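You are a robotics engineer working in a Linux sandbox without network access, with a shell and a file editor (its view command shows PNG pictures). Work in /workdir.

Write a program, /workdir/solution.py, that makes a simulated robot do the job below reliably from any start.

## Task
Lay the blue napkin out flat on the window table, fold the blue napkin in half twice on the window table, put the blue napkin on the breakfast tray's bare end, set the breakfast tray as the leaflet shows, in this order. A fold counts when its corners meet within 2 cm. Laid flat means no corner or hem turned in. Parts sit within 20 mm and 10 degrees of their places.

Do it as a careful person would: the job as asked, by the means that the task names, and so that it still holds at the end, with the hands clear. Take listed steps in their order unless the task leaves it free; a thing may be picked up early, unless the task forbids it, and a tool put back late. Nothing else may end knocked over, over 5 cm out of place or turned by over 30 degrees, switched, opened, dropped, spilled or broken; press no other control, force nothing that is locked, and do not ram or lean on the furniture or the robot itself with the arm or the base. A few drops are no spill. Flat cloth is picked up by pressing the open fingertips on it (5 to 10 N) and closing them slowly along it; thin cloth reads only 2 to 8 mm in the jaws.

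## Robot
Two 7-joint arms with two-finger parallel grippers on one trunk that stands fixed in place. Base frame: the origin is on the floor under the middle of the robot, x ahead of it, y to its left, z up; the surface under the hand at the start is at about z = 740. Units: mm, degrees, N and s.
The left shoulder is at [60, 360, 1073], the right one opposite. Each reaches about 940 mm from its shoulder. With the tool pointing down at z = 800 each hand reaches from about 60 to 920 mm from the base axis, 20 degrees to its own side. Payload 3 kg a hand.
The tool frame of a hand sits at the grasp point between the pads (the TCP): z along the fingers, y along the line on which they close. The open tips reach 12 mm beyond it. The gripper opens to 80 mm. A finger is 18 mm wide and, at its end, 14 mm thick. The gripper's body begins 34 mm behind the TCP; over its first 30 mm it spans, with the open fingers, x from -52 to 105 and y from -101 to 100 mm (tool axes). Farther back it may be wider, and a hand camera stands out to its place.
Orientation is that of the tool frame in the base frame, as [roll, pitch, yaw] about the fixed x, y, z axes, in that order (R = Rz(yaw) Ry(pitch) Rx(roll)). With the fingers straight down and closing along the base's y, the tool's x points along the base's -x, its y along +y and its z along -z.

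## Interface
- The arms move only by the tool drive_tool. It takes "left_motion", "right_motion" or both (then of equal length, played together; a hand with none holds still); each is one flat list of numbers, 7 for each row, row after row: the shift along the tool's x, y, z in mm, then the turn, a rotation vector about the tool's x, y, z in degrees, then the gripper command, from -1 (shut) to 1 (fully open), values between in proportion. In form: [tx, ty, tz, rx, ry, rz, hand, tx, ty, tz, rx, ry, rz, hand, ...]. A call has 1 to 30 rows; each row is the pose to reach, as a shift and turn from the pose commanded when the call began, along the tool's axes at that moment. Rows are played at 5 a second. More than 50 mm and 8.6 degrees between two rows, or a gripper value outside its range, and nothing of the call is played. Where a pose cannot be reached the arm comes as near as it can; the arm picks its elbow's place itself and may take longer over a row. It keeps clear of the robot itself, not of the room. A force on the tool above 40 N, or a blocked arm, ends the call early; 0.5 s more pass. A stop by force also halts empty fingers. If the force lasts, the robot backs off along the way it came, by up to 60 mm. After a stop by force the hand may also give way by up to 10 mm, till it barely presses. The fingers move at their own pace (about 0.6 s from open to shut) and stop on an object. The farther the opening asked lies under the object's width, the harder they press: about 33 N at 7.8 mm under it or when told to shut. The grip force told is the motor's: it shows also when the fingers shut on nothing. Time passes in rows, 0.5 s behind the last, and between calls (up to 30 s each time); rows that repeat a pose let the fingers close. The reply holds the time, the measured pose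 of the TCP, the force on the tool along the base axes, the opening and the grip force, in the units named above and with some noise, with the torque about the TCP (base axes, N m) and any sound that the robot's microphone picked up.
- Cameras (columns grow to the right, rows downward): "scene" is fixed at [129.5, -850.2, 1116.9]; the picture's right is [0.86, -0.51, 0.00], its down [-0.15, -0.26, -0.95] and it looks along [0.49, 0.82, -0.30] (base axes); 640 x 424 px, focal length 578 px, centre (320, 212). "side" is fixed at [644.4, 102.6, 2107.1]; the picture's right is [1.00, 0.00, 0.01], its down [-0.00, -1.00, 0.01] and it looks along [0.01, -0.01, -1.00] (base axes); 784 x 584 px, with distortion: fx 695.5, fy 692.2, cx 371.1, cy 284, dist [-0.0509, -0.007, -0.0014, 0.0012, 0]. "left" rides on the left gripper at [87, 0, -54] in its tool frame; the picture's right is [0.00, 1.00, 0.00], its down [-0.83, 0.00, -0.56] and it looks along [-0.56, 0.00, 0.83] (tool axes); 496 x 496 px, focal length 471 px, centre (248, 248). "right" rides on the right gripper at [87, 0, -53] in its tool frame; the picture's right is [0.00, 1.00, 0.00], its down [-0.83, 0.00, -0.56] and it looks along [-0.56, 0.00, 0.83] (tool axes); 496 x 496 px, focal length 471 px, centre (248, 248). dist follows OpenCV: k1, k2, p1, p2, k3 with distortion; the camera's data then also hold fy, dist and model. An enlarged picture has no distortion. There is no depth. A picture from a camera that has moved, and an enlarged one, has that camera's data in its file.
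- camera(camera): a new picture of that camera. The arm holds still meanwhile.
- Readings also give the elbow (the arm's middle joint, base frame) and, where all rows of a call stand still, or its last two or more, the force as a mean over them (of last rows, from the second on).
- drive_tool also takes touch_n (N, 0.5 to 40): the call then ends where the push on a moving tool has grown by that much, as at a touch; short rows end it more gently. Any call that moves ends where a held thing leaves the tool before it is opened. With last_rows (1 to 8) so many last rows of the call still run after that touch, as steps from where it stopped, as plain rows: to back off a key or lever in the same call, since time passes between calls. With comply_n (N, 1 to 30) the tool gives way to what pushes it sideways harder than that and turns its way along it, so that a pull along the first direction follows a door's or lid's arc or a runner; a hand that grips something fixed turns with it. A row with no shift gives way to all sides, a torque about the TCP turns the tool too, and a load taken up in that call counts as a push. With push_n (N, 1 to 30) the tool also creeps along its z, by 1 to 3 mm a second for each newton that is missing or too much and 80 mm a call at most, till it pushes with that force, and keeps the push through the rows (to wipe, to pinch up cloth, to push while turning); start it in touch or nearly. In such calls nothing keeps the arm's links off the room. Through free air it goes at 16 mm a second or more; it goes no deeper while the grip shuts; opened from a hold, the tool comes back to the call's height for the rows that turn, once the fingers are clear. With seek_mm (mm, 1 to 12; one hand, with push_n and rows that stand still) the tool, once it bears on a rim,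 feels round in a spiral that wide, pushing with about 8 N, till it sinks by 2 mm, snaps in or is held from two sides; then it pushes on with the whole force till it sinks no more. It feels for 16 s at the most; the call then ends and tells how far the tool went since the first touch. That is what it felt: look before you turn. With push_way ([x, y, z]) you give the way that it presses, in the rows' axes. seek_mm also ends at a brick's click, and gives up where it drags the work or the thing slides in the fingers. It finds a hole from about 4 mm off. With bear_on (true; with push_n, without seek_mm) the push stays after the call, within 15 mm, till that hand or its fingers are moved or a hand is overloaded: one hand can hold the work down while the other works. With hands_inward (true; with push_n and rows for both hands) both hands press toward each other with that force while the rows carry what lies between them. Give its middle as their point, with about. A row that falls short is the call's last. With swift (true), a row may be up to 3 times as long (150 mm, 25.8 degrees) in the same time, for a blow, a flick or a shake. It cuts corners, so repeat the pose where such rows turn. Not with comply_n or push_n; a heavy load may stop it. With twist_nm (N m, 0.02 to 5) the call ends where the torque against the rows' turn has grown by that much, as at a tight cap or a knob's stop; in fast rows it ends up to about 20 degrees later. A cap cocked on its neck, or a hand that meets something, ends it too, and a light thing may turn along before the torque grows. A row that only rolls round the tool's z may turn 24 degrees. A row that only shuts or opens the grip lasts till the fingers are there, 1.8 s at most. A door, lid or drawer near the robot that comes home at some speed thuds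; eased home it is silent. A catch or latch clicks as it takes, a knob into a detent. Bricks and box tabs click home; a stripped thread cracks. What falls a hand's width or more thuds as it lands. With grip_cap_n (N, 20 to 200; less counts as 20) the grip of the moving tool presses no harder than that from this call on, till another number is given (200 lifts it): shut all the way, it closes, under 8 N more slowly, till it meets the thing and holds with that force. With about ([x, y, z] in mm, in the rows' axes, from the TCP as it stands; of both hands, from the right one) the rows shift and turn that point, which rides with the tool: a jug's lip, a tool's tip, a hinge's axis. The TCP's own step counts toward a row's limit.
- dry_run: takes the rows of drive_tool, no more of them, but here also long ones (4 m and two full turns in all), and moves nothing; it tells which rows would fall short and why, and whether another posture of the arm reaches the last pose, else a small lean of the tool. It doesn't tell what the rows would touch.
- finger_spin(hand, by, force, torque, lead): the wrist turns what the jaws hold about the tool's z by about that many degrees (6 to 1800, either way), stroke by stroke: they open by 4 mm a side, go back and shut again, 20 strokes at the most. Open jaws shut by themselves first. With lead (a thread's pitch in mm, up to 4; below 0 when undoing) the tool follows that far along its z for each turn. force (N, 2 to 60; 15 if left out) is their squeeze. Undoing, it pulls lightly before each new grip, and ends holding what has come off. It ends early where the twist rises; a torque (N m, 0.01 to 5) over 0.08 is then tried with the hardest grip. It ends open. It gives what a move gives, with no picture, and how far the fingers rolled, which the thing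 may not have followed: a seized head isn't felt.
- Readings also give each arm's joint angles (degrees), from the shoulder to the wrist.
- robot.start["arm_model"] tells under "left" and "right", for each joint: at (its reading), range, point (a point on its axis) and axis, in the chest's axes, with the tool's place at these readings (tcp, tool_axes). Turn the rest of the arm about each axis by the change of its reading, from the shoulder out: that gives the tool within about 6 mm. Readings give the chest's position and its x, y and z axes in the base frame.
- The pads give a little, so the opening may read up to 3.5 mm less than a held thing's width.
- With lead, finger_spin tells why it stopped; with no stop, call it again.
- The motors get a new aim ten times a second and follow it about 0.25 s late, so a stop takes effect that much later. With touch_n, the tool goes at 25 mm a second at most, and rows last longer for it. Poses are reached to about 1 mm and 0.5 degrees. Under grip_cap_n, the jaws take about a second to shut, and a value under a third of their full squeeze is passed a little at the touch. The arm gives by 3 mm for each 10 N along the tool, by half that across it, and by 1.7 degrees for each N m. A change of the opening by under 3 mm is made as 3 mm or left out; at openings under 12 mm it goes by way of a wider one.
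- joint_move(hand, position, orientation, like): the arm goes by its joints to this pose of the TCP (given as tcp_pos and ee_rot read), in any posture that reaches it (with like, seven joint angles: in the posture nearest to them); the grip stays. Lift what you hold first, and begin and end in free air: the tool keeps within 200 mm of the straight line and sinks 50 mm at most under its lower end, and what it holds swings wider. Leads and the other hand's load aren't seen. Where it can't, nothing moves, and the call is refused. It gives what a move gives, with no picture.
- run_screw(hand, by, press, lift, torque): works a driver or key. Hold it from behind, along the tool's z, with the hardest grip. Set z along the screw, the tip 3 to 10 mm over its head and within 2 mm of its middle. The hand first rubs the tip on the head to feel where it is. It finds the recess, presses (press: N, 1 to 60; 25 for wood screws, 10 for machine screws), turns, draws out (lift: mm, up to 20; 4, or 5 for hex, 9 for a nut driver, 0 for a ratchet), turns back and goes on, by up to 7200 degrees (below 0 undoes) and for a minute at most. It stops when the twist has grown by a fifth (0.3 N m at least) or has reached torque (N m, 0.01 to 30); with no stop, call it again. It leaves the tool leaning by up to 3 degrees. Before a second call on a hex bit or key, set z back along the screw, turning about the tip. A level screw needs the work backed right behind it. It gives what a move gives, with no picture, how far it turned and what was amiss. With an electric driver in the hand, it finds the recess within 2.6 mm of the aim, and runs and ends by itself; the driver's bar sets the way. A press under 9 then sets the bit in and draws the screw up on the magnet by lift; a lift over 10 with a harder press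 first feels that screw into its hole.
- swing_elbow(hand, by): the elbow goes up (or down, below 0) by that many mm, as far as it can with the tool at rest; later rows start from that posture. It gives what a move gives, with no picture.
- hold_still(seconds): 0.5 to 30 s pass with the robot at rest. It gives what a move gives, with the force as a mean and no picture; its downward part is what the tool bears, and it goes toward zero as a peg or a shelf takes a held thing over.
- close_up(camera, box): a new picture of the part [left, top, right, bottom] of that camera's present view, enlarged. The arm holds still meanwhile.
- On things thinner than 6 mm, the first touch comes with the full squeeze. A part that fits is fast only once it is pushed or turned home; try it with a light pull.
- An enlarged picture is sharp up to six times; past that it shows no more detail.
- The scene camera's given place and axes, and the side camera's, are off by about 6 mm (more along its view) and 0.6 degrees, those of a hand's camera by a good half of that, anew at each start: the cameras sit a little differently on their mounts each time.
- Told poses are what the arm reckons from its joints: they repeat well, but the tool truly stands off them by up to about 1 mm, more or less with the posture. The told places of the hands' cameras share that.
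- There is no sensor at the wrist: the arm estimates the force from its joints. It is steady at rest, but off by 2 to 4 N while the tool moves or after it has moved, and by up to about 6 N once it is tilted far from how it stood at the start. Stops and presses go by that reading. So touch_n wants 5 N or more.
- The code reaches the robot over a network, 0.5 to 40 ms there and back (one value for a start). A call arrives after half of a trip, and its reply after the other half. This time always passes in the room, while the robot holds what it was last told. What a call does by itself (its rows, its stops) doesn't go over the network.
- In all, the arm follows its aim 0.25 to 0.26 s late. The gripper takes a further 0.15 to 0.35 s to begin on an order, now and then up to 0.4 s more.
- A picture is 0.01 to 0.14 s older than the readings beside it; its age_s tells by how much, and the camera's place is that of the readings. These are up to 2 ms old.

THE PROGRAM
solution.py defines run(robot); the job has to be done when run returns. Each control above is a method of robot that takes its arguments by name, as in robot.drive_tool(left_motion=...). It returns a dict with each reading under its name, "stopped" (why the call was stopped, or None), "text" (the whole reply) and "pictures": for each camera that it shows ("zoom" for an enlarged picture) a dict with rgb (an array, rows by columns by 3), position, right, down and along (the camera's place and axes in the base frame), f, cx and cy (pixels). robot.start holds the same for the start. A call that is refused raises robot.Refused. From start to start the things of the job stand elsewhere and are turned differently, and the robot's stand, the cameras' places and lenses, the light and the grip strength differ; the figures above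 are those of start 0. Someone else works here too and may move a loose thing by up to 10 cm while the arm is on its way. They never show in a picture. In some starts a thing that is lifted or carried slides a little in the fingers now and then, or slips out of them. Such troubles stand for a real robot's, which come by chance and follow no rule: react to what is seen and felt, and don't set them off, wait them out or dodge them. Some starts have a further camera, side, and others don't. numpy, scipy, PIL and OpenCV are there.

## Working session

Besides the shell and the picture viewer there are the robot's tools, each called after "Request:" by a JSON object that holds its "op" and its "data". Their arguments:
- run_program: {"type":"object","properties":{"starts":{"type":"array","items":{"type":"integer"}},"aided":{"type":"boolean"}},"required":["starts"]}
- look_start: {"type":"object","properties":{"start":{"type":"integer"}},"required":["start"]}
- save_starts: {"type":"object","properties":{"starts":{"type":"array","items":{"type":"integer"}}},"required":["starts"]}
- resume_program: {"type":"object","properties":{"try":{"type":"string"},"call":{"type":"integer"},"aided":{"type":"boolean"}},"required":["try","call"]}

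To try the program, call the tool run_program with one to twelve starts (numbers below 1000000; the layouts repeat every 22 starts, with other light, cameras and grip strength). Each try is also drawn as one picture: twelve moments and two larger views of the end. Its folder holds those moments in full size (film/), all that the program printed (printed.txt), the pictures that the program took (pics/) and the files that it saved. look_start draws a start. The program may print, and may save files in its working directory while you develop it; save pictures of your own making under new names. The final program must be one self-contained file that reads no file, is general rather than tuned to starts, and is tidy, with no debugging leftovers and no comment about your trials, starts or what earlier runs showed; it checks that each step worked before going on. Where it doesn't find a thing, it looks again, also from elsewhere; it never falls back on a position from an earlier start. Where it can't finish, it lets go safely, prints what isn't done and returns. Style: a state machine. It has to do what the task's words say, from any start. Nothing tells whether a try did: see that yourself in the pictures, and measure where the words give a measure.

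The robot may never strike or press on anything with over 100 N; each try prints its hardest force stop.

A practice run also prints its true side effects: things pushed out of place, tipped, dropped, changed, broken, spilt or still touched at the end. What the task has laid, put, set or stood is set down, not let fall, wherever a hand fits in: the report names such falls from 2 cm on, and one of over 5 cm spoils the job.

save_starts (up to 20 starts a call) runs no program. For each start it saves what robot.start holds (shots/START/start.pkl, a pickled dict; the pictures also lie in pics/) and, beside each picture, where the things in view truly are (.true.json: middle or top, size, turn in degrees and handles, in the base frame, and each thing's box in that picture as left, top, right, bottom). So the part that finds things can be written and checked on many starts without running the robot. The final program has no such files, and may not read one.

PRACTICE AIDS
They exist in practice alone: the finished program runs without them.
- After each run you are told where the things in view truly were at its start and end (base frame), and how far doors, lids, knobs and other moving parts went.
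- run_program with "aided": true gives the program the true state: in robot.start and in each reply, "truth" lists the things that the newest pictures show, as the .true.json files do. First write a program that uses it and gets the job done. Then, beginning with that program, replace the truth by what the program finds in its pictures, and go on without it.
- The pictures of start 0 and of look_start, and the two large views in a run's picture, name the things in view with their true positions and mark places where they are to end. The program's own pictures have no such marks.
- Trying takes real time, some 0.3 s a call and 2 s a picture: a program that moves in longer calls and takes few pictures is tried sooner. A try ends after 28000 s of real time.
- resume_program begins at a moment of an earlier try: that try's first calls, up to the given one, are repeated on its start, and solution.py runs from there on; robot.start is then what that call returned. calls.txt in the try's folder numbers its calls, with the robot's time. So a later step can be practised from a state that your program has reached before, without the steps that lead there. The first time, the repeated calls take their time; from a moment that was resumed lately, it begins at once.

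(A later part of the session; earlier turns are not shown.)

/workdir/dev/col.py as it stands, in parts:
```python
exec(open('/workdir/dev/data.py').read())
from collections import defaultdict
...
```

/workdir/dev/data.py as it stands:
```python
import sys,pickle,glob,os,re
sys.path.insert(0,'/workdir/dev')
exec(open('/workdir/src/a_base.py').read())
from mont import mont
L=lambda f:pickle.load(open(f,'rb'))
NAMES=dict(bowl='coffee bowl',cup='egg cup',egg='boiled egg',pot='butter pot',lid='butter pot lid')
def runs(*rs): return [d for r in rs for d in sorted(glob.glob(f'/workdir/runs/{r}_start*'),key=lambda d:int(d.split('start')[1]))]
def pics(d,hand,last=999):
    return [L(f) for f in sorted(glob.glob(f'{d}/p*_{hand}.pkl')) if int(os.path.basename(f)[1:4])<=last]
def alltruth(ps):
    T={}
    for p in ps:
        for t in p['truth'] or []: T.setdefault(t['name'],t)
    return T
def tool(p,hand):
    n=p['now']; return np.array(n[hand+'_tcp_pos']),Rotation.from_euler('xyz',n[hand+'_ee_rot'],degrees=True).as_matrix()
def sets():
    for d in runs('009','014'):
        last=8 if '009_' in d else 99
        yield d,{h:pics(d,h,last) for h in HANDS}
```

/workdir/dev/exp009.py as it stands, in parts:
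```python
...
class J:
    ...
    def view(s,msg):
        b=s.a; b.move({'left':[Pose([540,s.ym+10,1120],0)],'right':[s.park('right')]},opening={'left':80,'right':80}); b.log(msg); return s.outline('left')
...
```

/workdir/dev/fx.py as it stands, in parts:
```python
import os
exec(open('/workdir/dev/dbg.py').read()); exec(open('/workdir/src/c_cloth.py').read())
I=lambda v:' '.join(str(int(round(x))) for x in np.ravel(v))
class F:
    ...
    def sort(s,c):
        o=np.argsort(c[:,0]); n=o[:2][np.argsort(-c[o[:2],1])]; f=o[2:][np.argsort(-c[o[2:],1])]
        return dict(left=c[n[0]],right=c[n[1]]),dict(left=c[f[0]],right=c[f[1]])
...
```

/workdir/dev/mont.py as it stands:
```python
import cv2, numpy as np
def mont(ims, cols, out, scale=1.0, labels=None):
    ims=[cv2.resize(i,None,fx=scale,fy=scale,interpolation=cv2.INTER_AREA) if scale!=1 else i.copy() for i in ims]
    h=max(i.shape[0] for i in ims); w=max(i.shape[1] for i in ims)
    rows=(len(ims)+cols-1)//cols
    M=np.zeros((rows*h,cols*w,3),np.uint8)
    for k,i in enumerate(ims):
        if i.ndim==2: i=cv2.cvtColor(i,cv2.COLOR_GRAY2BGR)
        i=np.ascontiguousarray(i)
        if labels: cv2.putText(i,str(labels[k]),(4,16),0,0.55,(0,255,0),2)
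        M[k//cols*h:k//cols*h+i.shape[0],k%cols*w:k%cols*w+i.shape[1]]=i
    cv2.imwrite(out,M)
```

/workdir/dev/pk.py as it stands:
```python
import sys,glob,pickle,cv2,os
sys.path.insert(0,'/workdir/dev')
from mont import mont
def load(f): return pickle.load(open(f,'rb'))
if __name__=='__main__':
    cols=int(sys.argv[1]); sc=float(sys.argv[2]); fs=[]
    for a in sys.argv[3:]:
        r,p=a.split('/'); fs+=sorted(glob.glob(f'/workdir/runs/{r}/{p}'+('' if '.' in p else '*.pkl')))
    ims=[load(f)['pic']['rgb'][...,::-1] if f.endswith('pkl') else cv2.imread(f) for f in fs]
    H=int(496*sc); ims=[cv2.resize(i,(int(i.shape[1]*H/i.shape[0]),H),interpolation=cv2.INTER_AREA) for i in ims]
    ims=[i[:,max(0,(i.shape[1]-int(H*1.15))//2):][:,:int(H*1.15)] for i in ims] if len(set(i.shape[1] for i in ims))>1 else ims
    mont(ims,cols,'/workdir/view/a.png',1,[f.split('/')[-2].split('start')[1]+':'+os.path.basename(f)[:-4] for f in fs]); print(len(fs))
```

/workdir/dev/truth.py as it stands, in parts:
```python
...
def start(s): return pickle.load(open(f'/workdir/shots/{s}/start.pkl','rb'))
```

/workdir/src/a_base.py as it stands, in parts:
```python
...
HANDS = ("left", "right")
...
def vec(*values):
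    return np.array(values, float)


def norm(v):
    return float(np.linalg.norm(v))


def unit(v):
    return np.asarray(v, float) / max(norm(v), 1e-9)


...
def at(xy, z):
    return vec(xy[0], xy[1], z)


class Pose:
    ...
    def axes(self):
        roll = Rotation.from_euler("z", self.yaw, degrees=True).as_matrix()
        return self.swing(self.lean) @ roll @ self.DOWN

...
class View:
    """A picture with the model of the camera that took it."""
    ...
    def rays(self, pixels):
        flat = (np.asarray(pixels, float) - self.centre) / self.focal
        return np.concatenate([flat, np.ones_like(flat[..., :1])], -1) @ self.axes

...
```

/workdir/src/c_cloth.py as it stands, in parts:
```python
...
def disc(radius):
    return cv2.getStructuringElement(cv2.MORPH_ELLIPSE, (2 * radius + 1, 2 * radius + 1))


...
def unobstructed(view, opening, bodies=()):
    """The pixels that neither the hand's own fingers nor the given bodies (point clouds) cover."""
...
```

View /workdir/view/a.png

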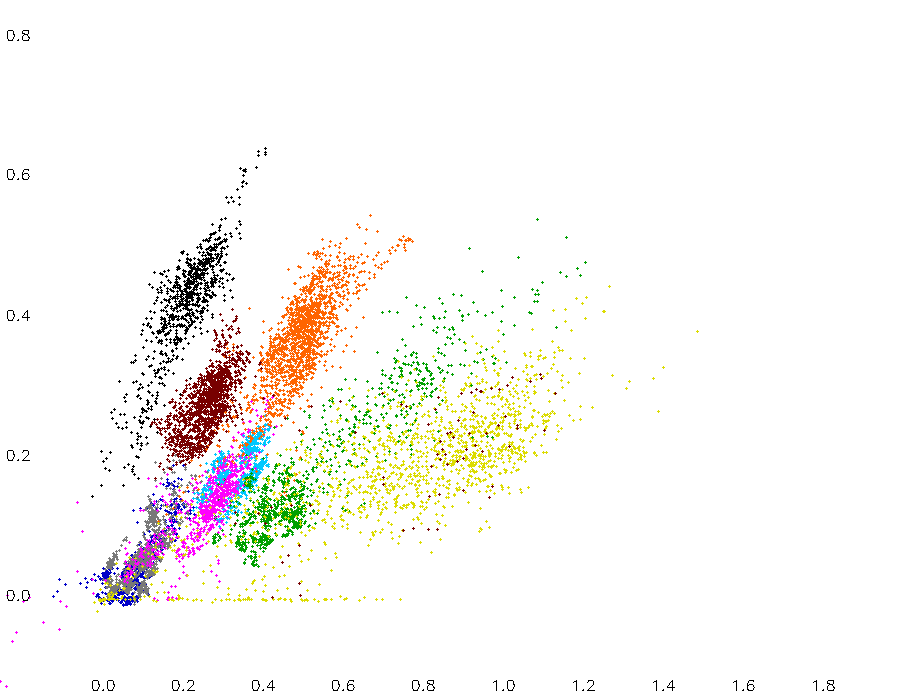

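```bash
cd /workdir; cat > src/d_parts.py <<'E'


# ---------------------------------------------------------------- seeing the crockery

def ramp(values, low, high):
    return np.clip((values - low) / (high - low), 0, 1)


def units(vectors):
    return vectors / (np.linalg.norm(vectors, axis=-1, keepdims=True) + 1e-9)


def lookup(image, pixels):
    return cv2.remap(image, np.ascontiguousarray(pixels, np.float32), None, cv2.INTER_LINEAR)


def climb(score, start, spread, rounds=12, count=160):
    """The arguments near `start` with the highest score, by a narrowing random search."""
    random = np.random.default_rng(0)
    best, scatter = np.array(start, float), np.diag(np.square(spread))
    for _ in range(rounds):
        tries = np.vstack([best, random.multivariate_normal(best, scatter, count)])
        scores = score(tries)
        leaders = tries[np.argsort(-scores)[:count // 10]]
        scatter = 0.3 * scatter + 0.7 * (leaders - best).T @ (leaders - best) / len(leaders)
        best = leaders[0]
    return best, float(scores.max())


class Sight:
    """A picture's colours and edges, ready for models to be laid over them."""

    def __init__(self, view, free=None):
        self.view = view
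        self.free = np.ones(view.rgb.shape[:2], np.float32) if free is None else free.astype(np.float32)
        red, green, blue = cv2.split(np.log(cv2.GaussianBlur(view.rgb.astype(np.float32), (0, 0), 0.7) + 6))
        warm, pale = red - green, green - blue
        yellow = ramp(pale - warm, 0.18, 0.36)
        self.colours = {
            "yellow": yellow,
            "brown": ramp(warm, 0.2, 0.3) * ramp(pale, 0.3, 0.42) * ramp(pale - warm, 0.42, 0.28),
            "white": ramp(np.abs(warm + pale), 0.44, 0.24),
            "blue": ramp(-warm - pale, -0.05, 0.2),
            "red": ramp(warm - pale, 0.0, 0.12),
        }
        self.channels = cv2.merge([(red + green + blue) / 3, 1.5 * warm, 1.5 * pale])
        self.fields = {}

    def field(self, blur):
        """Each pixel's edge direction, as a doubled angle, scaled to 1 on the crest of an edge."""
        if blur not in self.fields:
            smooth = cv2.GaussianBlur(self.channels, (0, 0), 0.7)
            du, dv = (cv2.Sobel(smooth, cv2.CV_32F, *order) / 8 for order in ((1, 0), (0, 1)))
            strength = (du * du + dv * dv).sum(2)
            crest = cv2.dilate(strength, disc(2)) + 0.02 ** 2
            field = cv2.merge([(du * du - dv * dv).sum(2) / crest, (2 * du * dv).sum(2) / crest])
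            self.fields[blur] = cv2.GaussianBlur(field, (0, 0), blur) * np.hypot(1, blur)
        return self.fields[blur]

    def edge_match(self, points, normals, blur):
        """How well each row of outline points, with the normals of their tangent planes
        through the camera, lies on edges of the picture."""
        pixels = self.view.pixels(points)
        u, v = np.moveaxis(units(normals @ self.view.axes[:2].T), -1, 0)
        field, free = lookup(self.field(blur), pixels), lookup(self.free, pixels)
        match = field[..., 0] * (u * u - v * v) + field[..., 1] * 2 * u * v
        return (match * free).sum(1) / np.maximum(free.sum(1), 0.5 * free.shape[1])

    def colour_match(self, points, colour):
        pixels = self.view.pixels(points)
        free = lookup(self.free, pixels)
        return (lookup(self.colours[colour], pixels) * free).sum(1) / np.maximum(free.sum(1), 0.4 * free.shape[1])


class Shape:
    """A round thing. `profile` is its outside as (radius, height) from foot to top, `arcs` its
    sharp edges as (radius, height, degrees in sight), `sides` the heights between which its
    outline shows and `paints` its colours as (radius, height, colour)."""

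    def __init__(self, name, profile, arcs, sides, paints):
        self.name, self.paints = name, paints
        self.profile = np.array(profile, float)
        self.radius, self.height = self.profile.max(0)
        self.arcs = np.array([(r, h, np.radians(a)) for r, h, span in arcs
                              for a in np.arange(-span / 2, span / 2, min(15, 300 / r))]).reshape(-1, 3)
        self.sides = []
        for (r0, h0), (r1, h1) in zip(profile, profile[1:]):
            if sides[0] <= h0 and h1 <= sides[1]:
                count = int(np.hypot(r1 - r0, h1 - h0) / 3) + 1
                self.sides += [(r0 + (r1 - r0) * t, h0 + (h1 - h0) * t, *unit(vec(h1 - h0, r0 - r1)), sign)
                               for t in (np.arange(count) + 0.5) / count for sign in (-1, 1)]
        self.sides = np.array(self.sides).reshape(-1, 5)

    def match(self, sight, states, blur):
        """Scores states (middle and tilt vector, one a row) against a picture."""
        tilt = np.radians(np.hypot(states[:, 3], states[:, 4]))[:, None]
        up = np.c_[units(states[:, 3:]) * np.sin(tilt), np.cos(tilt)][:, None]
        foot = states[:, None, :3] - up * self.height / 2
        camera = sight.view.origin - foot
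        above = (camera * up).sum(-1)
        front = units(camera - up * above[..., None])
        away, side = (camera * front).sum(-1), np.cross(up, front)

        def outward(angle):
            return front * np.cos(angle)[..., None] + side * np.sin(angle)[..., None]

        def point(r, h, angle):
            return foot + outward(angle) * np.reshape(r, (-1, 1)) + up * np.reshape(h, (-1, 1))

        r, h, angle = self.arcs.T
        on_arcs = point(r, h, angle)
        arc_normals = np.cross(on_arcs - sight.view.origin, outward(angle + np.pi / 2))
        r, h, out, rise, sign = self.sides.T
        cosine = (out * r + rise * (h - above)) / (out * away)
        angle = sign * np.arccos(np.clip(cosine, -1, 1))
        side_normals = (outward(angle) * out[:, None] + up * rise[:, None]) * (np.abs(cosine) < 1)[..., None]
        edges = sight.edge_match(np.hstack([on_arcs, point(r, h, angle)]), np.hstack([arc_normals, side_normals]), blur)
        around = np.linspace(0, 2 * np.pi, 10, endpoint=False)
        colours = np.mean([sight.colour_match(point(r, h, around), colour) for r, h, colour in self.paints], 0)
        return edges * (0.1 + 0.9 * ramp(colours, 0.1, 0.7))

    def fit(self, sight, start, spread):
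        """The thing near the state `start`; it is taken as upright unless a tilt fits clearly better."""
        scale = sight.view.focal[0] / norm(sight.view.origin - start[:3])
        state, spread = np.array(start, float), np.array(spread, float)

        def score(states, blur):
            return self.match(sight, states, blur) - 0.04 * ramp(np.hypot(states[:, 3], states[:, 4]), 0, 20)

        for blur in (round(2 * scale), round(0.8 * scale, 1), 0.5):
            state, best = climb(lambda states: score(states, blur), state, spread, rounds=8)
            spread = np.minimum(spread, np.maximum(spread / 2.5, (0.6, 0.6, 1.5, 2, 2)))
        return Thing(self, state, best)

    def search(self, sight, low, high, floor):
        """The best fit among the things that stand on the level `floor` in the given area."""
        grid = np.mgrid[low[0]:high[0]:4.0, low[1]:high[1]:4.0].reshape(2, -1).T
        states = np.c_[grid, np.tile((floor + self.height / 2, 0, 0), (len(grid), 1))]
        _, h, colour = self.paints[-1]
        tinted = lookup(cv2.blur(sight.colours[colour], (9, 9)),
                        sight.view.pixels(states[None, :, :3] + vec(0, 0, h - self.height / 2)))[0] > 0.3
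        states, found = states[tinted], []
        if len(states):
            scale = sight.view.focal[0] / (sight.view.origin[2] - floor)
            states = states[np.argsort(-self.match(sight, states, round(2 * scale)))]
        while len(states) and len(found) < 3:
            found.append(self.fit(sight, states[0], (4, 4, 4, 10, 10)))
            states = states[np.hypot(*(states[:, :2] - states[0, :2]).T) > 20]
        return max(found, key=lambda thing: thing.score, default=None)


class Thing:
    """A shape at a place."""

    def __init__(self, shape, state, score=1.0):
        self.shape, self.state, self.score = shape, np.array(state, float), score
        self.middle, self.tilt = self.state[:3], self.state[3:]
        self.up = at(unit(self.tilt) * np.sin(np.radians(norm(self.tilt))), np.cos(np.radians(norm(self.tilt))))

    def at_height(self, h):
        return self.middle + self.up * (h - self.shape.height / 2)


EGG_PROFILE = [(21 * np.cos(a), 23 + (31 if a > 0 else 23) * np.sin(a)) for a in np.radians(np.arange(-90, 91, 6))]
BOWL = Shape("bowl", [(28, 0), (28, 8), (42, 19), (48, 31), (53, 61)],
             [(53, 61, 360), (49.6, 61, 360)], (31, 61), [(51.3, 61, "blue"), (35, 61, "white")])
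CUP = Shape("egg cup", [(21, 0), (21, 3), (11, 8), (11, 14), (21, 26), (24, 42)],
            [(24, 42, 360), (21, 42, 360), (21, 1.5, 150)], (26, 42), [(22.5, 42, "white"), (13, 42, "white")])
EGG = Shape("egg", EGG_PROFILE, [], (5, 52), [(16, 23, "brown"), (8, 30, "brown")])
POT = Shape("butter pot", [(25, 0), (25, 40)],
            [(25, 39.5, 360), (20.5, 40, 360), (25, 0, 150)], (0, 40), [(12, 40, "yellow"), (22.7, 40, "yellow")])
LID = Shape("lid", [(19, 0), (19, 6), (26, 6), (26, 9), (6.5, 15), (8.5, 18), (8.5, 27), (5, 30)],
            [(26, 9, 360), (8.5, 27, 360), (5, 30, 360)], (18, 27), [(21, 10, "yellow"), (13, 13, "yellow")])
E
cat > dev/fing.py <<'E'
exec(open('/workdir/dev/data.py').read()); exec(open('/workdir/src/c_cloth.py').read()); exec(open('/workdir/src/d_parts.py').read())
px=np.array([(170,50),(158,57),(145,88),(153,115),(130,133),(120,175),(120,215),(125,250),(137,290),(168,313),(162,348),(200,452)],float)/3.5+(386,356)-0.36
p=L('runs/009_start2/p006_right.pkl'); v=View(p['pic']); tp,R=tool(p,'right')
def back(shift):
    o=(v.origin-tp)@R+shift; r=v.rays(px)@R; return o+r*((40-o[1])/r[:,1:2])
def outline(F,w):
    P=[];Tn=[]
    pts=[vec(F[0,0],w/2+13,F[0,2])]+[vec(x,w/2,z) for x,_,z in F]
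    for a,b in zip(pts,pts[1:]):
        n=int(norm(b-a)/1.0)+1
        for t in (np.arange(n)+.5)/n:
            for s in(1,-1): P.append((a+(b-a)*t)*(1,s,1)); Tn.append((b-a)*(1,s,1))
    return np.array(P),np.array(Tn)
def calib(sights,tools,F,w=80):
    P,Tn=outline(F,w)
    def score(sh,blur):
        t=0
        for s,(tp,R) in zip(sights,tools):
            pts=tp+(P[None]-sh[:,None])@R.T
            t=t+s.edge_match(pts,np.cross(pts-s.view.origin,Tn@R.T),blur)
        return t/len(sights)
    x=np.zeros(3)
    for blur,sp in((6,3.5),(2,1.2),(.7,.4)): x,sc=climb(lambda a:score(a,blur),x,[sp]*3,8,200)
    return x,sc
if __name__=='__main__':
  D=[(d,h,[Sight(View(p['pic'])) for p in P[h][:2]],[tool(p,h) for p in P[h][:2]]) for d,P in sets() for h in HANDS]
  sh=np.zeros(3)
  for it in range(2):
    F=back(sh); X=np.array([np.r_[calib(s,t,F)] for d,h,s,t in D]); print(it,X.mean(0).round(2),X.std(0).round(2),X[:,3].min().round(2)); sh=sh-X[:,:3].mean(0)
  print(F.round(1).tolist()); print(np.sort(X[:,3]).round(2)); print(np.abs(X).max(0))
  pickle.dump({(d,h):x[:3] for (d,h,_,_),x in zip(D,X)},open('dev/calib.pkl','wb'))
E
time python dev/fing.py
```

```text
0 [ 1.4  -0.02  4.5   0.55] [2.98 2.38 3.29 0.1 ] 0.21
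1 [-0.51 -0.26  0.37  0.57] [2.83 2.23 3.4  0.07] 0.37
[[6.7, 40.0, 11.1], [4.8, 40.0, 12.1], [1.5, 40.0, 12.5], [1.2, 40.0, 10.6], [-3.0, 40.0, 12.5], [-6.8, 40.0, 12.1], [-9.0, 40.0, 10.6], [-10.1, 40.0, 8.7], [-10.4, 40.0, 6.0], [-7.1, 40.0, 2.1], [-9.7, 40.0, 1.5], [-9.5, 40.0, -5.3]]
[0.37 0.42 0.44 0.45 0.45 0.46 0.46 0.48 0.5  0.5  0.51 0.51 0.52 0.53
 0.53 0.55 0.55 0.56 0.56 0.56 0.56 0.57 0.58 0.59 0.59 0.59 0.6  0.6
 0.6  0.6  0.6  0.61 0.61 0.62 0.62 0.62 0.62 0.63 0.63 0.63 0.64 0.64
 0.64 0.64 0.65 0.65 0.65 0.66]
[7.84175157 4.89581361 8.8963943  0.65656344]
real	0m24.375s
user	0m21.245s
sys	0m2.873s
```

```bash
cd /workdir; cat > dev/fitt.py <<'E'
exec(open('/workdir/dev/data.py').read()); exec(open('/workdir/src/c_cloth.py').read()); exec(open('/workdir/src/d_parts.py').read())
import time
C=pickle.load(open('dev/calib.pkl','rb')); SH=dict(bowl=BOWL,cup=CUP,egg=EGG,pot=POT,lid=LID)
def sight(d,p,h='right',cal=1):
    v=View(p['pic']); v.origin=v.origin+tool(p,h)[1]@C[d,h]*cal; return Sight(v,unobstructed(v,80))
rng=np.random.default_rng(1)
if __name__=='__main__':
  E={k:[] for k in SH}
  for d in runs('014'):
    P=pics(d,'right'); T=alltruth(P); line=d[-2:]+' '+str(C[d,'right'].round(1))
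    for (k,sh),p in zip(SH.items(),P[1:]):
        t=T[NAMES[k]]; t0=time.time(); r=sh.fit(sight(d,p),np.r_[vec(*t['centre'])+rng.normal(0,3,3),0,0],(4,4,5,12,12))
        e=r.middle-t['centre']; R=tool(p,'right')[1]; E[k].append(np.r_[e@R,norm(r.tilt)-t['tilt'],r.score])
        line+=f" | {k} {' '.join(f'{x:.1f}' for x in e@R)} t{norm(r.tilt):.0f}/{t['tilt']} s{r.score:.2f}"
    print(line)
  for k,e in E.items(): print(k,np.median(e,0).round(2),np.std(e,0).round(2))
  print(time.time()-t0)
E
python dev/fitt.py
```

```text
12 [-1.  -1.   3.9] | bowl -0.7 1.8 2.4 t1/0 s0.74 | cup -12.2 1.6 13.3 t11/0 s0.48 | egg -10.1 1.7 21.9 t34/0 s0.39 | pot 3.1 -3.0 6.5 t11/20 s0.48 | lid -2.3 1.3 7.4 t12/0 s0.40
13 [-1.4  3.3  3.6] | bowl -0.4 0.4 2.0 t1/0 s0.80 | cup -0.0 -0.1 0.0 t1/0 s0.68 | egg 1.6 -0.9 1.3 t25/0 s0.52 | pot -1.8 0.0 0.8 t1/0 s0.75 | lid -1.8 0.2 -0.5 t1/0 s0.66
14 [-1.4  0.7  4.9] | bowl -2.4 -0.6 2.1 t0/0 s0.81 | cup -1.0 -0.1 -0.1 t23/23 s0.72 | egg -2.1 -0.7 1.5 t26/0 s0.52 | pot -3.1 -0.4 2.3 t1/0 s0.72 | lid -1.7 -0.3 4.9 t11/0 s0.35
15 [-1.6  1.4  3.4] | bowl -1.7 -0.7 2.0 t0/0 s0.79 | cup -1.2 -0.3 -0.1 t0/0 s0.71 | egg -13.5 0.6 35.4 t44/0 s0.48 | pot -3.4 -1.1 1.4 t2/0 s0.73 | lid -0.7 -0.7 -1.3 t1/0 s0.58
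16 [-4.7  1.4 -0.2] | bowl -0.4 -0.1 2.1 t1/0 s0.83 | cup -6.9 -3.7 11.2 t14/20 s0.35 | egg -8.3 1.9 16.6 t26/0 s0.51 | pot -1.4 -0.2 2.4 t1/0 s0.67 | lid 0.3 -0.2 1.9 t9/0 s0.43
17 [-1.2  3.4  3.3] | bowl -2.4 -0.1 1.1 t0/0 s0.79 | cup -2.3 -1.2 4.0 t29/31 s0.59 | egg -29.6 6.5 65.7 t84/0 s0.59 | pot 6.4 0.4 -1.0 t15/20 s0.46 | lid 2.0 -0.7 0.0 t7/0 s0.44
18 [ 3.  -2.1 -1.3] | bowl -2.1 -0.7 1.7 t0/0 s0.79 | cup -1.4 -0.8 -0.6 t1/0 s0.74 | egg -23.0 1.7 59.9 t66/0 s0.54 | pot 1.6 -6.0 -3.1 t16/0 s0.43 | lid -1.3 -2.6 1.1 t10/0 s0.37
19 [ 3.8 -1.  -3.7] | bowl -1.2 0.3 0.9 t1/0 s0.80 | cup 0.1 -0.1 -0.1 t0/0 s0.70 | egg -4.2 0.1 3.7 t23/0 s0.50 | pot -1.7 -0.7 1.6 t0/0 s0.69 | lid -1.1 0.1 5.6 t11/0 s0.40
20 [-3.  -4.9  4.8] | bowl -1.5 1.1 0.5 t0/0 s0.76 | cup -1.6 1.2 -1.2 t0/0 s0.70 | egg 6.3 -0.2 -7.0 t29/0 s0.53 | pot -1.7 -0.2 1.1 t0/0 s0.69 | lid -0.7 -0.1 -0.8 t1/0 s0.63
21 [-2.8 -1.5  3.7] | bowl -1.2 0.4 1.9 t1/0 s0.81 | cup -0.5 0.0 0.3 t0/0 s0.62 | egg -1.2 -0.1 1.3 t29/0 s0.54 | pot -1.3 0.1 0.8 t0/0 s0.70 | lid 0.6 0.1 -2.0 t1/0 s0.59
24 [ 6.3 -2.2  4.3] | bowl -3.2 0.8 -1.8 t0/0 s0.76 | cup -0.9 1.4 -2.8 t21/20 s0.69 | egg -41.2 9.3 81.5 t68/0 s0.64 | pot -3.5 -0.4 0.7 t1/0 s0.76 | lid 8.0 -1.7 -5.5 t17/0 s0.39
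29 [ 4.3 -2.5 -2.6] | bowl -1.5 -0.2 1.3 t1/0 s0.77 | cup -2.0 0.5 0.9 t1/0 s0.73 | egg 8.7 -3.2 -13.5 t42/0 s0.36 | pot -1.5 -1.0 1.4 t17/19 s0.62 | lid -0.4 0.6 -1.7 t1/0 s0.58
bowl [-1.52  0.1   1.8   0.48  0.79] [0.82 0.73 1.09 0.19 0.02]
cup [-1.29 -0.08 -0.03  0.49  0.69] [3.39 1.35 4.82 3.69 0.11]
egg [-6.27  0.35 10.14 31.68  0.52] [14.34  3.25 30.02 19.56  0.07]
pot [-1.63 -0.4   1.24  0.52  0.69] [2.83 1.72 2.14 5.6  0.11]
lid [-0.72 -0.16 -0.22  8.03  0.44] [2.64 0.99 3.5  5.27 0.11]
0.17654776573181152
```

```bash
cd /workdir; python - <<'E'
import re
s=open('src/d_parts.py').read()
a=s.index('def climb'); b=s.index('class Sight')
s=s[:a]+'''def climb(score, start, steps, rounds=6, count=150):
    """The arguments near `start` with the highest score, by a narrowing random search
    that begins with the rows of `steps` as its strides."""
    random = np.random.default_rng(0)
    best, size = np.array(start, float), len(steps)
    offset, scatter = np.zeros(size), np.eye(size)
    for _ in range(rounds):
        tries = np.vstack([offset, random.multivariate_normal(offset, scatter, count)])
        scores = score(best + tries @ steps)
        leaders = tries[np.argsort(-scores)[:count // 10]]
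        scatter = 0.25 * scatter + 0.75 * np.cov(leaders.T)
        offset = leaders[0]
    return best + offset @ steps, float(scores.max())


'''+s[b:]
a=s.index('    def fit(self'); b=s.index('    def search')
s=s[:a]+'''    def fit(self, sight, start, play=4.0, tilting=12.0):
        """The thing within some `play` of the state `start`; it keeps the tilt of that state
        unless another fits clearly better."""
        start = np.array(start, float)
        ray = start[:3] - sight.view.origin
        scale, ray = sight.view.focal[0] / norm(ray), unit(ray)
        aside = unit(np.cross(ray, sight.view.axes[1]))
        steps = np.zeros((5, 5))
        steps[:3, :3] = aside * play, np.cross(ray, aside) * play, ray * 5
        steps[3:, 3:] = np.eye(2) * tilting

        def settle(state, steps, count):
            for blur, share in ((round(1.5 * scale), 1.0), (round(0.6 * scale, 1), 0.5), (0.6, 0.2)):
                narrowed = steps * np.where(np.arange(len(steps)) < 2, share ** 2, share)[:, None]
                state, score = climb(lambda states: self.match(sight, states, blur), state, narrowed, count=count)
            return Thing(self, state, score)

        plain = settle(start, steps[:3], 100)
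        tilted = settle(plain.state, steps, 200) if tilting and len(self.arcs) else plain
        return tilted if tilted.score > plain.score + 0.04 else plain

'''+s[b:]
s=s.replace("foot = states[:, None, :3] - up * self.height / 2","foot = states[:, None, :3] - up * self.level")
s=s.replace("        self.radius, self.height = self.profile.max(0)\n","        self.radius, self.height = self.profile.max(0)\n        self.level = max(h for r, h in profile if r == self.radius)\n")
s=s.replace("Scores states (middle and tilt vector, one a row)","Scores states (the middle of the widest level and the tilt vector, one a row)")
s=s.replace("self.middle, self.tilt = self.state[:3], self.state[3:]","self.place, self.tilt = self.state[:3], self.state[3:]")
s=s.replace("return self.middle + self.up * (h - self.shape.height / 2)","return self.place + self.up * (h - self.shape.level)")
s=s.replace("np.tile((floor + self.height / 2, 0, 0)","np.tile((floor + self.level, 0, 0)")
s=s.replace("        _, h, colour = self.paints[-1]\n","        colour = self.paints[-1][2]\n").replace("""cv2.blur(sight.colours[colour], (9, 9)),
                        sight.view.pixels(states[None, :, :3] + vec(0, 0, h - self.height / 2)))[0] > 0.3""","cv2.blur(sight.colours[colour], (9, 9)), sight.view.pixels(states[None, :, :3]))[0] > 0.3")
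s=s.replace("self.fit(sight, states[0], (4, 4, 4, 10, 10))","self.fit(sight, states[0])")
s=s.replace("""        free = lookup(self.free, pixels)
        return (lookup""","""        free = lookup(self.free, pixels)
        return (lookup""")
s=s.replace("field, free = lookup(self.field(blur), pixels), lookup(self.free, pixels)","field, free = lookup(self.field(blur), pixels), lookup(self.free, pixels) * normals.any(-1)")
s=s.replace("[(53, 61, 360), (49.6, 61, 360)]","[(52.5, 61, 360), (49.2, 61, 360)]").replace("(48, 31), (53, 61)]","(47.5, 31), (52.5, 61)]")
open('src/d_parts.py','w').write(s)
s=open('dev/fitt.py').read()
s=s.replace("np.r_[vec(*t['centre'])+rng.normal(0,3,3),0,0],(4,4,5,12,12))","np.r_[vec(*t['centre'])+rng.normal(0,2.5,3)+(0,0,sh.level-sh.height/2),0,0],4+4*(t['tilt']>0))").replace("r.middle","r.at_height(sh.height/2)")
open('dev/fitt.py','w').write(s)
E
sed -i 's/x,\[sp\]\*3,8,200/x,np.eye(3)*sp,8,200/' dev/fing.py; python dev/fitt.py
```

```text
12 [-1.  -1.   3.9] | bowl -0.0 1.6 1.2 t0/0 s0.73 | cup -1.3 0.7 0.2 t0/0 s0.67 | egg -0.5 2.0 -0.4 t0/0 s0.76 | pot 8.7 -5.7 -0.5 t15/20 s0.49 | lid -0.6 1.8 -0.6 t0/0 s0.49
13 [-1.4  3.3  3.6] | bowl 0.3 0.3 0.7 t1/0 s0.79 | cup 0.1 0.0 0.1 t0/0 s0.66 | egg 1.1 -0.8 0.3 t0/0 s0.83 | pot -1.5 -0.1 0.5 t0/0 s0.75 | lid -1.5 0.2 -1.1 t0/0 s0.63
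14 [-1.4  0.7  4.9] | bowl -1.4 -0.7 0.5 t0/0 s0.79 | cup -18.4 -3.8 21.8 t22/23 s0.50 | egg -1.6 -0.7 0.2 t0/0 s0.81 | pot -2.8 -0.3 2.2 t0/0 s0.70 | lid -0.6 -0.2 -0.7 t0/0 s0.56
15 [-1.6  1.4  3.4] | bowl -0.9 -0.7 0.6 t0/0 s0.77 | cup -1.2 -0.2 -0.0 t0/0 s0.70 | egg -1.8 -0.9 0.0 t0/0 s0.77 | pot -3.6 -1.0 1.8 t1/0 s0.74 | lid -0.5 -0.7 -1.5 t0/0 s0.55
16 [-4.7  1.4 -0.2] | bowl 0.0 -0.0 1.1 t0/0 s0.81 | cup -13.8 -10.9 13.8 t31/20 s0.33 | egg 0.2 0.3 -0.2 t0/0 s0.84 | pot -1.2 -0.0 2.2 t0/0 s0.67 | lid 1.0 -0.4 -2.4 t0/0 s0.53
17 [-1.2  3.4  3.3] | bowl -1.3 -0.2 -0.5 t0/0 s0.79 | cup -2.2 -1.3 3.8 t29/31 s0.64 | egg 0.3 -0.3 -1.5 t0/0 s0.80 | pot -0.2 1.1 -1.9 t21/20 s0.71 | lid 1.2 -0.8 -1.4 t0/0 s0.56
18 [ 3.  -2.1 -1.3] | bowl -1.3 -0.6 0.4 t0/0 s0.77 | cup -1.4 -0.6 -0.6 t0/0 s0.71 | egg -1.8 -1.0 -1.5 t0/0 s0.80 | pot -2.1 -1.8 0.6 t0/0 s0.65 | lid -0.7 -1.0 -1.9 t0/0 s0.65
19 [ 3.8 -1.  -3.7] | bowl -0.7 0.4 0.0 t0/0 s0.79 | cup -0.1 0.0 -0.1 t0/0 s0.69 | egg -1.0 -0.0 -0.2 t0/0 s0.71 | pot -1.7 -0.6 1.7 t0/0 s0.69 | lid 0.2 -0.7 -1.0 t0/0 s0.57
20 [-3.  -4.9  4.8] | bowl -1.0 1.0 -0.4 t0/0 s0.74 | cup -1.6 1.1 -1.2 t0/0 s0.69 | egg 0.1 1.1 -2.3 t0/0 s0.81 | pot -1.8 -0.2 1.3 t0/0 s0.69 | lid -0.1 -0.1 -1.4 t0/0 s0.60
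21 [-2.8 -1.5  3.7] | bowl -0.5 0.2 0.7 t0/0 s0.79 | cup -0.7 0.1 0.3 t0/0 s0.61 | egg -0.1 -0.1 -0.6 t0/0 s0.82 | pot -1.4 0.2 1.0 t0/0 s0.70 | lid 0.8 -0.0 -2.2 t0/0 s0.58
24 [ 6.3 -2.2  4.3] | bowl -2.2 0.8 -3.3 t0/0 s0.75 | cup -31.9 0.3 21.1 t46/20 s0.46 | egg -19.5 6.4 50.1 t0/0 s0.39 | pot -3.5 -0.4 0.6 t0/0 s0.77 | lid 7.6 -1.7 -4.9 t17/0 s0.43
29 [ 4.3 -2.5 -2.6] | bowl -1.0 -0.2 0.2 t0/0 s0.76 | cup -1.6 0.6 0.6 t0/0 s0.73 | egg 0.6 -0.3 -1.6 t0/0 s0.68 | pot -1.5 -1.1 0.9 t18/19 s0.68 | lid -0.3 0.6 -2.0 t2/0 s0.58
bowl [-0.94  0.1   0.45  0.    0.78] [0.68 0.7  1.15 0.14 0.02]
cup [-1.5   0.02  0.25  0.    0.67] [9.6  3.18 8.32 7.76 0.12]
egg [-0.29 -0.19 -0.28  0.    0.8 ] [ 5.35  1.98 14.06  0.    0.12]
pot [-1.63 -0.37  0.97  0.    0.7 ] [3.07 1.61 1.12 1.45 0.07]
lid [-0.24 -0.32 -1.47  0.    0.57] [2.25 0.85 1.08 4.66 0.06]
0.24980616569519043
```

```bash
cd /workdir; python - <<'E'
s=open('src/d_parts.py').read()
a=s.index('    def fit(self'); b=s.index('    def search')
s=s[:a]+'''    def fit(self, sight, start, play=4.0, sink=7.0, tilting=14.0):
        """The thing near the state `start`: about `play` mm aside, `sink` mm higher or lower.
        It keeps the tilt of that state unless another fits clearly better."""
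        start = np.array(start, float)
        ray = start[:3] - sight.view.origin
        scale, ray = sight.view.focal[0] / norm(ray), unit(ray)
        aside = unit(np.cross(ray, sight.view.axes[1]))
        steps = np.zeros((5, 5))
        steps[:3, :3] = aside * play, np.cross(ray, aside) * play, ray * sink * 0.7
        steps[3:, 3:] = np.eye(2) * tilting

        def settle(state, steps, count):
            for blur, share in ((round(1.0 * scale, 1), 1.0), (round(0.5 * scale, 1), 0.6), (0.6, 0.2)):
                def score(states):
                    return self.match(sight, states, blur) - 0.03 * np.maximum(0, np.abs(states[:, 2] - start[2]) - sink)

                narrowed = steps * np.where(np.arange(len(steps)) < 2, share ** 2, share)[:, None]
                state, best = climb(score, state, narrowed, count=count)
            return Thing(self, state, best)

        found = plain = settle(start, steps[:3], 120)
        if tilting and len(self.arcs) and plain.score < 0.62:
            for state in (plain.state, start):
                tilted = settle(state, steps, 250)
                if tilted.score > max(found.score, plain.score + 0.05):
                    found = tilted
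        return found

'''+s[b:]
s=s.replace("[(25, 39.5, 360), (20.5, 40, 360), (25, 0, 150)]","[(24.8, 39.5, 360), (20.3, 40, 360), (25, 0, 150)]").replace("[(26, 9, 360), (8.5, 27, 360), (5, 30, 360)]","[(26.2, 9, 360), (8.5, 27, 360), (5, 30, 360)]")
open('src/d_parts.py','w').write(s)
E
python dev/fitt.py | cut -c1-3,20-; python dev/pk.py 3 .8 014_start24/p014 014_start24/p018 014_start16/p007
```

```text
12  | bowl -0.1 1.7 1.2 t0/0 s0.73 | cup -1.3 0.8 0.2 t0/0 s0.67 | egg -0.5 2.0 -0.3 t0/0 s0.76 | pot 0.1 -0.3 0.3 t18/20 s0.70 | lid -1.1 1.8 0.3 t0/0 s0.49
13  | bowl 0.1 0.2 0.8 t0/0 s0.78 | cup 0.1 0.0 0.0 t0/0 s0.66 | egg 1.1 -0.8 0.2 t0/0 s0.83 | pot -1.2 -0.1 -0.2 t0/0 s0.74 | lid -2.2 0.2 0.3 t0/0 s0.65
14  | bowl -1.4 -0.7 0.5 t0/0 s0.79 | cup -1.2 -0.2 0.0 t23/23 s0.75 | egg -1.7 -0.7 0.2 t0/0 s0.81 | pot -2.7 -0.3 1.6 t0/0 s0.68 | lid -1.2 -0.2 0.4 t0/0 s0.58
15  | bowl -0.8 -0.7 0.6 t0/0 s0.77 | cup -1.3 -0.3 -0.0 t0/0 s0.70 | egg -1.9 -0.9 0.1 t0/0 s0.77 | pot -3.1 -0.9 0.9 t0/0 s0.65 | lid -1.0 -0.7 -0.6 t0/0 s0.56
16  | bowl 0.0 -0.0 1.1 t0/0 s0.81 | cup 0.4 -0.1 0.3 t20/20 s0.57 | egg 0.2 0.3 -0.2 t0/0 s0.84 | pot -0.8 -0.1 1.3 t0/0 s0.69 | lid 0.3 -0.4 -1.1 t0/0 s0.55
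17  | bowl -1.3 -0.2 -0.5 t0/0 s0.79 | cup 1.3 -0.4 -1.7 t31/31 s0.66 | egg 0.3 -0.3 -1.5 t0/0 s0.80 | pot -0.1 -2.6 -2.5 t22/20 s0.73 | lid 0.6 -0.9 -0.3 t0/0 s0.58
18  | bowl -1.3 -0.6 0.4 t0/0 s0.77 | cup -1.4 -0.6 -0.6 t0/0 s0.71 | egg -1.8 -1.0 -1.5 t0/0 s0.80 | pot -1.4 -1.7 -0.6 t0/0 s0.63 | lid -1.2 -1.0 -1.2 t0/0 s0.66
19  | bowl -0.8 0.4 0.0 t0/0 s0.79 | cup -0.1 0.0 -0.1 t0/0 s0.69 | egg -1.0 -0.0 -0.2 t0/0 s0.71 | pot -1.3 -0.6 0.8 t0/0 s0.70 | lid -0.4 -0.6 0.2 t0/0 s0.59
20  | bowl -1.0 1.0 -0.4 t0/0 s0.74 | cup -1.7 1.1 -1.1 t0/0 s0.69 | egg 0.1 1.1 -2.3 t0/0 s0.81 | pot -1.5 -0.2 0.5 t0/0 s0.68 | lid -0.9 -0.0 -0.1 t0/0 s0.61
21  | bowl -0.5 0.2 0.8 t0/0 s0.79 | cup -0.7 0.1 0.3 t0/0 s0.61 | egg -0.1 -0.1 -0.6 t0/0 s0.82 | pot -1.0 0.2 0.2 t0/0 s0.71 | lid 0.3 0.0 -1.3 t0/0 s0.60
24  | bowl -2.2 0.8 -3.4 t0/0 s0.75 | cup -0.7 1.4 -3.1 t21/20 s0.72 | egg 3.7 0.8 12.3 t0/0 s0.36 | pot -3.1 -0.4 -0.1 t0/0 s0.77 | lid 0.0 -1.8 -1.7 t0/0 s0.58
29  | bowl -1.0 -0.2 0.2 t0/0 s0.76 | cup -1.5 0.6 0.6 t0/0 s0.73 | egg 0.7 -0.3 -1.8 t0/0 s0.68 | pot -1.0 0.7 0.8 t18/19 s0.69 | lid -0.6 0.6 -1.2 t0/0 s0.54
bow0.45  0.    0.77] [0.66 0.7  1.16 0.   0.02]
cup.    0.    0.69] [0.88 0.6  1.02 0.21 0.05]
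egg.28  0.    0.8 ] [1.48 0.88 3.7  0.   0.13]
pot.37  0.    0.7 ] [1.01 0.84 1.01 0.85 0.04]
lid.45  0.    0.58] [0.79 0.87 0.73 0.   0.04]
0.3
3
```

View /workdir/view/a.png

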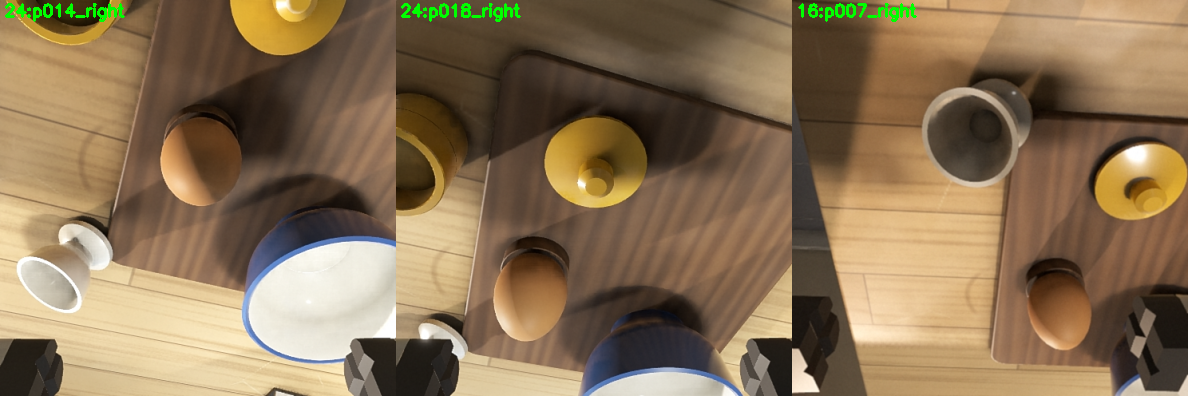

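```bash
cd /workdir; python - <<'E'
s=open('src/d_parts.py').read()
s=s.replace("""    for _ in range(rounds):
        tries = np.vstack([offset, random.multivariate_normal(offset, scatter, count)])""","""    for size in [4 * count] + [count] * (rounds - 1):
        tries = np.vstack([offset, random.multivariate_normal(offset, scatter, size)])""").replace("""    best, size = np.array(start, float), len(steps)
    offset, scatter = np.zeros(size), np.eye(size)""","""    offset, scatter = np.zeros(len(steps)), np.eye(len(steps))""").replace("score(best + tries @ steps)","score(start + tries @ steps)").replace("return best + offset @ steps","return start + offset @ steps").replace("rounds=6, count=150","rounds=5, count=150")
s=s.replace("plain = settle(start, steps[:3], 120)","plain = settle(start, steps[:3], 80)").replace("tilted = settle(state, steps, 250)","tilted = settle(state, steps, 200)")
open('src/d_parts.py','w').write(s)
E
cat > dev/srch.py <<'E'
exec(open('/workdir/dev/fitt.py').read().split("if __name__")[0])
bad=0; sc={k:[] for k in SH}; t0=time.time(); n=0
for d,P in sets():
    T=alltruth(P['left']+P['right']); y0=T['window table']['top'][1]; S=sight(d,P['right'][0]); line=d.split('/')[-1]; n+=1
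    for k,sh in SH.items():
        t=T[NAMES[k]]; r=sh.search(S,(520,y0-520),(930,y0-80),746)
        e=r.at_height(sh.height/2)-t['centre']; sc[k].append(r.score)
        if norm(e)>7 or abs(norm(r.tilt)-t['tilt'])>8 or r.score<.4: line+=f" | {k} {e.round()} t{norm(r.tilt):.0f}/{t['tilt']} s{r.score:.2f}"
    if '|' in line: print(line)
for k,v in sc.items(): print(k,np.percentile(v,[0,20,50,100]).round(2))
print((time.time()-t0)/n)
E
python dev/fitt.py | tail -6; python dev/srch.py
```

```text
bowl [-0.93  0.1   0.44  0.    0.77] [0.66 0.69 1.15 0.   0.02]
cup [-1.08  0.02 -0.    0.    0.69] [0.85 0.59 0.93 0.18 0.05]
egg [-0.3  -0.28 -0.51  0.    0.8 ] [1.12 0.85 0.81 0.   0.05]
pot [-1.36 -0.36  0.35  0.    0.69] [0.98 1.11 0.98 1.01 0.04]
lid [-0.75 -0.31 -0.34  0.    0.58] [0.78 0.87 0.69 0.   0.04]
0.3538186550140381
009_start1 | pot [-35.  98.   7.] t34/0 s0.68 | lid [1. 1. 1.] t0/0 s0.39
009_start2 | egg [  4.  -0. -10.] t0/0 s0.62
009_start3 | cup [-9.  6. 12.] t0/0 s0.50 | pot [-171.  127.    4.] t32/0 s0.63 | lid [  6.   1. -13.] t12/0 s0.41
009_start4 | egg [10.  3. -7.] t0/0 s0.63 | lid [2. 2. 1.] t0/0 s0.37
009_start5 | pot [-52. 180.   4.] t36/0 s0.68
009_start6 | pot [-153.  167.    2.] t33/0 s0.62
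009_start7 | egg [ 8. -2. -7.] t0/0 s0.56 | pot [ 63. -92.  -2.] t34/19 s0.65 | lid [  6.  -2. -11.] t11/0 s0.46
009_start8 | cup [-10.   4.   4.] t27/29 s0.54 | lid [  3.   2. -12.] t11/0 s0.46
009_start10 | lid [2. 1. 1.] t0/0 s0.36
014_start12 | cup [-279.  219.    3.] t0/0 s0.50 | pot [  51. -118.   -4.] t32/20 s0.45 | lid [1. 3. 1.] t0/0 s0.36
014_start14 | cup [-5.  1.  6.] t22/23 s0.56 | pot [-67. 152.   3.] t34/0 s0.66
014_start15 | cup [ 8. -5. -1.] t0/0 s0.54 | egg [ 6. -4. -1.] t0/0 s0.73 | pot [-116.  141.    4.] t33/0 s0.67
014_start17 | cup [-252.  188.   -6.] t0/31 s0.44 | egg [  5.  -0. -14.] t0/0 s0.46 | pot [  54. -148.   -4.] t30/20 s0.48 | lid [  4.  -2. -11.] t12/0 s0.45
014_start18 | lid [ 4. -2.  1.] t0/0 s0.40
014_start19 | egg [ 8. -3. -9.] t0/0 s0.59 | lid [-1. -1.  1.] t0/0 s0.39
014_start21 | pot [  60. -105.   10.] t33/0 s0.67
014_start24 | cup [-7.  3.  7.] t19/20 s0.53 | lid [  7.  -0. -13.] t12/0 s0.44
014_start29 | egg [ 9.  1. -7.] t0/0 s0.56 | pot [ 63. -89.  -1.] t34/19 s0.65 | lid [  8.   1. -13.] t12/0 s0.47
bowl [0.55 0.65 0.7  0.78]
cup [0.44 0.53 0.56 0.67]
egg [0.41 0.61 0.69 0.75]
pot [0.45 0.64 0.67 0.8 ]
lid [0.36 0.4  0.43 0.52]
3.3493304351965585
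```

```bash
cd /workdir; python - <<'E'
s=open('src/d_parts.py').read()
s=s.replace('''"""The best fit among the things that stand on the level `floor` in the given area."""''','''"""The likeliest fits among what stands on about the level `floor` in the given area."""''')
s=s.replace("        return max(found, key=lambda thing: thing.score, default=None)\n","        return [thing for thing in found if thing.score > 0.25]\n")
s=s.replace("np.hypot(*(states[:, :2] - states[0, :2]).T) > 20","np.hypot(*(states[:, :2] - states[0, :2]).T) > 30")
s+='''

def tell_apart(choices):
    """One fit or none from each list, so that no two share a place and the sum of scores is highest."""
    def worth(things):
        crowded = any(norm(a.place[:2] - b.place[:2]) < 0.6 * (a.shape.radius + b.shape.radius)
                      for a, b in itertools.combinations(things, 2))
        return -1 if crowded else sum(thing.score for thing in things)

    picks = ([thing for thing in pick if thing] for pick in itertools.product(*(fits + [None] for fits in choices)))
    return {thing.shape: thing for thing in max(picks, key=worth)}
'''
open('src/d_parts.py','w').write(s)
s=open('src/a_base.py').read()
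open('src/a_base.py','w').write('import itertools\n\n'+s)
E
cat > dev/srch.py <<'E'
exec(open('/workdir/dev/fitt.py').read().split("if __name__")[0])
sc={k:[] for k in SH}; fl={k:[0] for k in SH}; t0=time.time(); n=0
for d,P in sets():
    T=alltruth(P['left']+P['right']); y0=T['window table']['top'][1]; S=sight(d,P['right'][0]); line=d.split('/')[-1]; n+=1
    ch=[sh.search(S,(520,y0-520),(930,y0-80),746) for sh in SH.values()]; A=tell_apart(ch)
    for (k,sh),c in zip(SH.items(),ch):
        t=T[NAMES[k]]; r=A.get(sh)
        if r is None: line+=f' | {k} none'; continue
        e=r.at_height(sh.height/2)-t['centre']; sc[k].append(r.score); fl[k]+=[x.score for x in c if norm(x.place-r.place)>30]
        if norm(e[:2])>12 or abs(norm(r.tilt)-t['tilt'])>13 or r.score<.35: line+=f" | {k} {e.round()} t{norm(r.tilt):.0f}/{t['tilt']} s{r.score:.2f}"
    if '|' in line: print(line)
for k,v in sc.items(): print(k,np.percentile(v,[0,20,50,100]).round(2),'false',np.sort(fl[k])[-6:].round(2))
print((time.time()-t0)/n)
E
python dev/srch.py;  python dev/pk.py 3 1 014_start12/p003 014_start17/p003 009_start3/p003
```

```text
009_start1 | lid [  5. -88.  -2.] t54/0 s0.43
009_start3 | pot [-7.  5. 10.] t48/0 s0.55
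009_start5 | pot [-52. 180.   4.] t36/0 s0.68 | lid [  77. -187.  -13.] t5/0 s0.36
009_start6 | pot [-19.  10.  10.] t42/0 s0.56
009_start10 | bowl [25.  4. 31.] t91/0 s0.65
014_start12 | cup [-13.   6.  12.] t0/0 s0.44 | pot [-2.  1.  4.] t31/20 s0.32
014_start17 | cup [-195.  227.   -3.] t16/31 s0.31 | pot [-8. -3. -0.] t8/20 s0.33
014_start29 | pot [-5. -0. -5.] t5/19 s0.48
bowl [0.55 0.65 0.7  0.78] false [0.33 0.35 0.35 0.36 0.38 0.39]
cup [0.31 0.53 0.56 0.67] false [0.37 0.38 0.4  0.44 0.5  0.56]
egg [0.41 0.61 0.69 0.75] false [0.   0.27]
pot [0.32 0.56 0.68 0.8 ] false [0.67 0.67 0.68 0.68 0.68 0.72]
lid [0.36 0.4  0.43 0.52] false [0.38 0.39 0.41 0.41 0.41 0.48]
3.820660183827082
3
```

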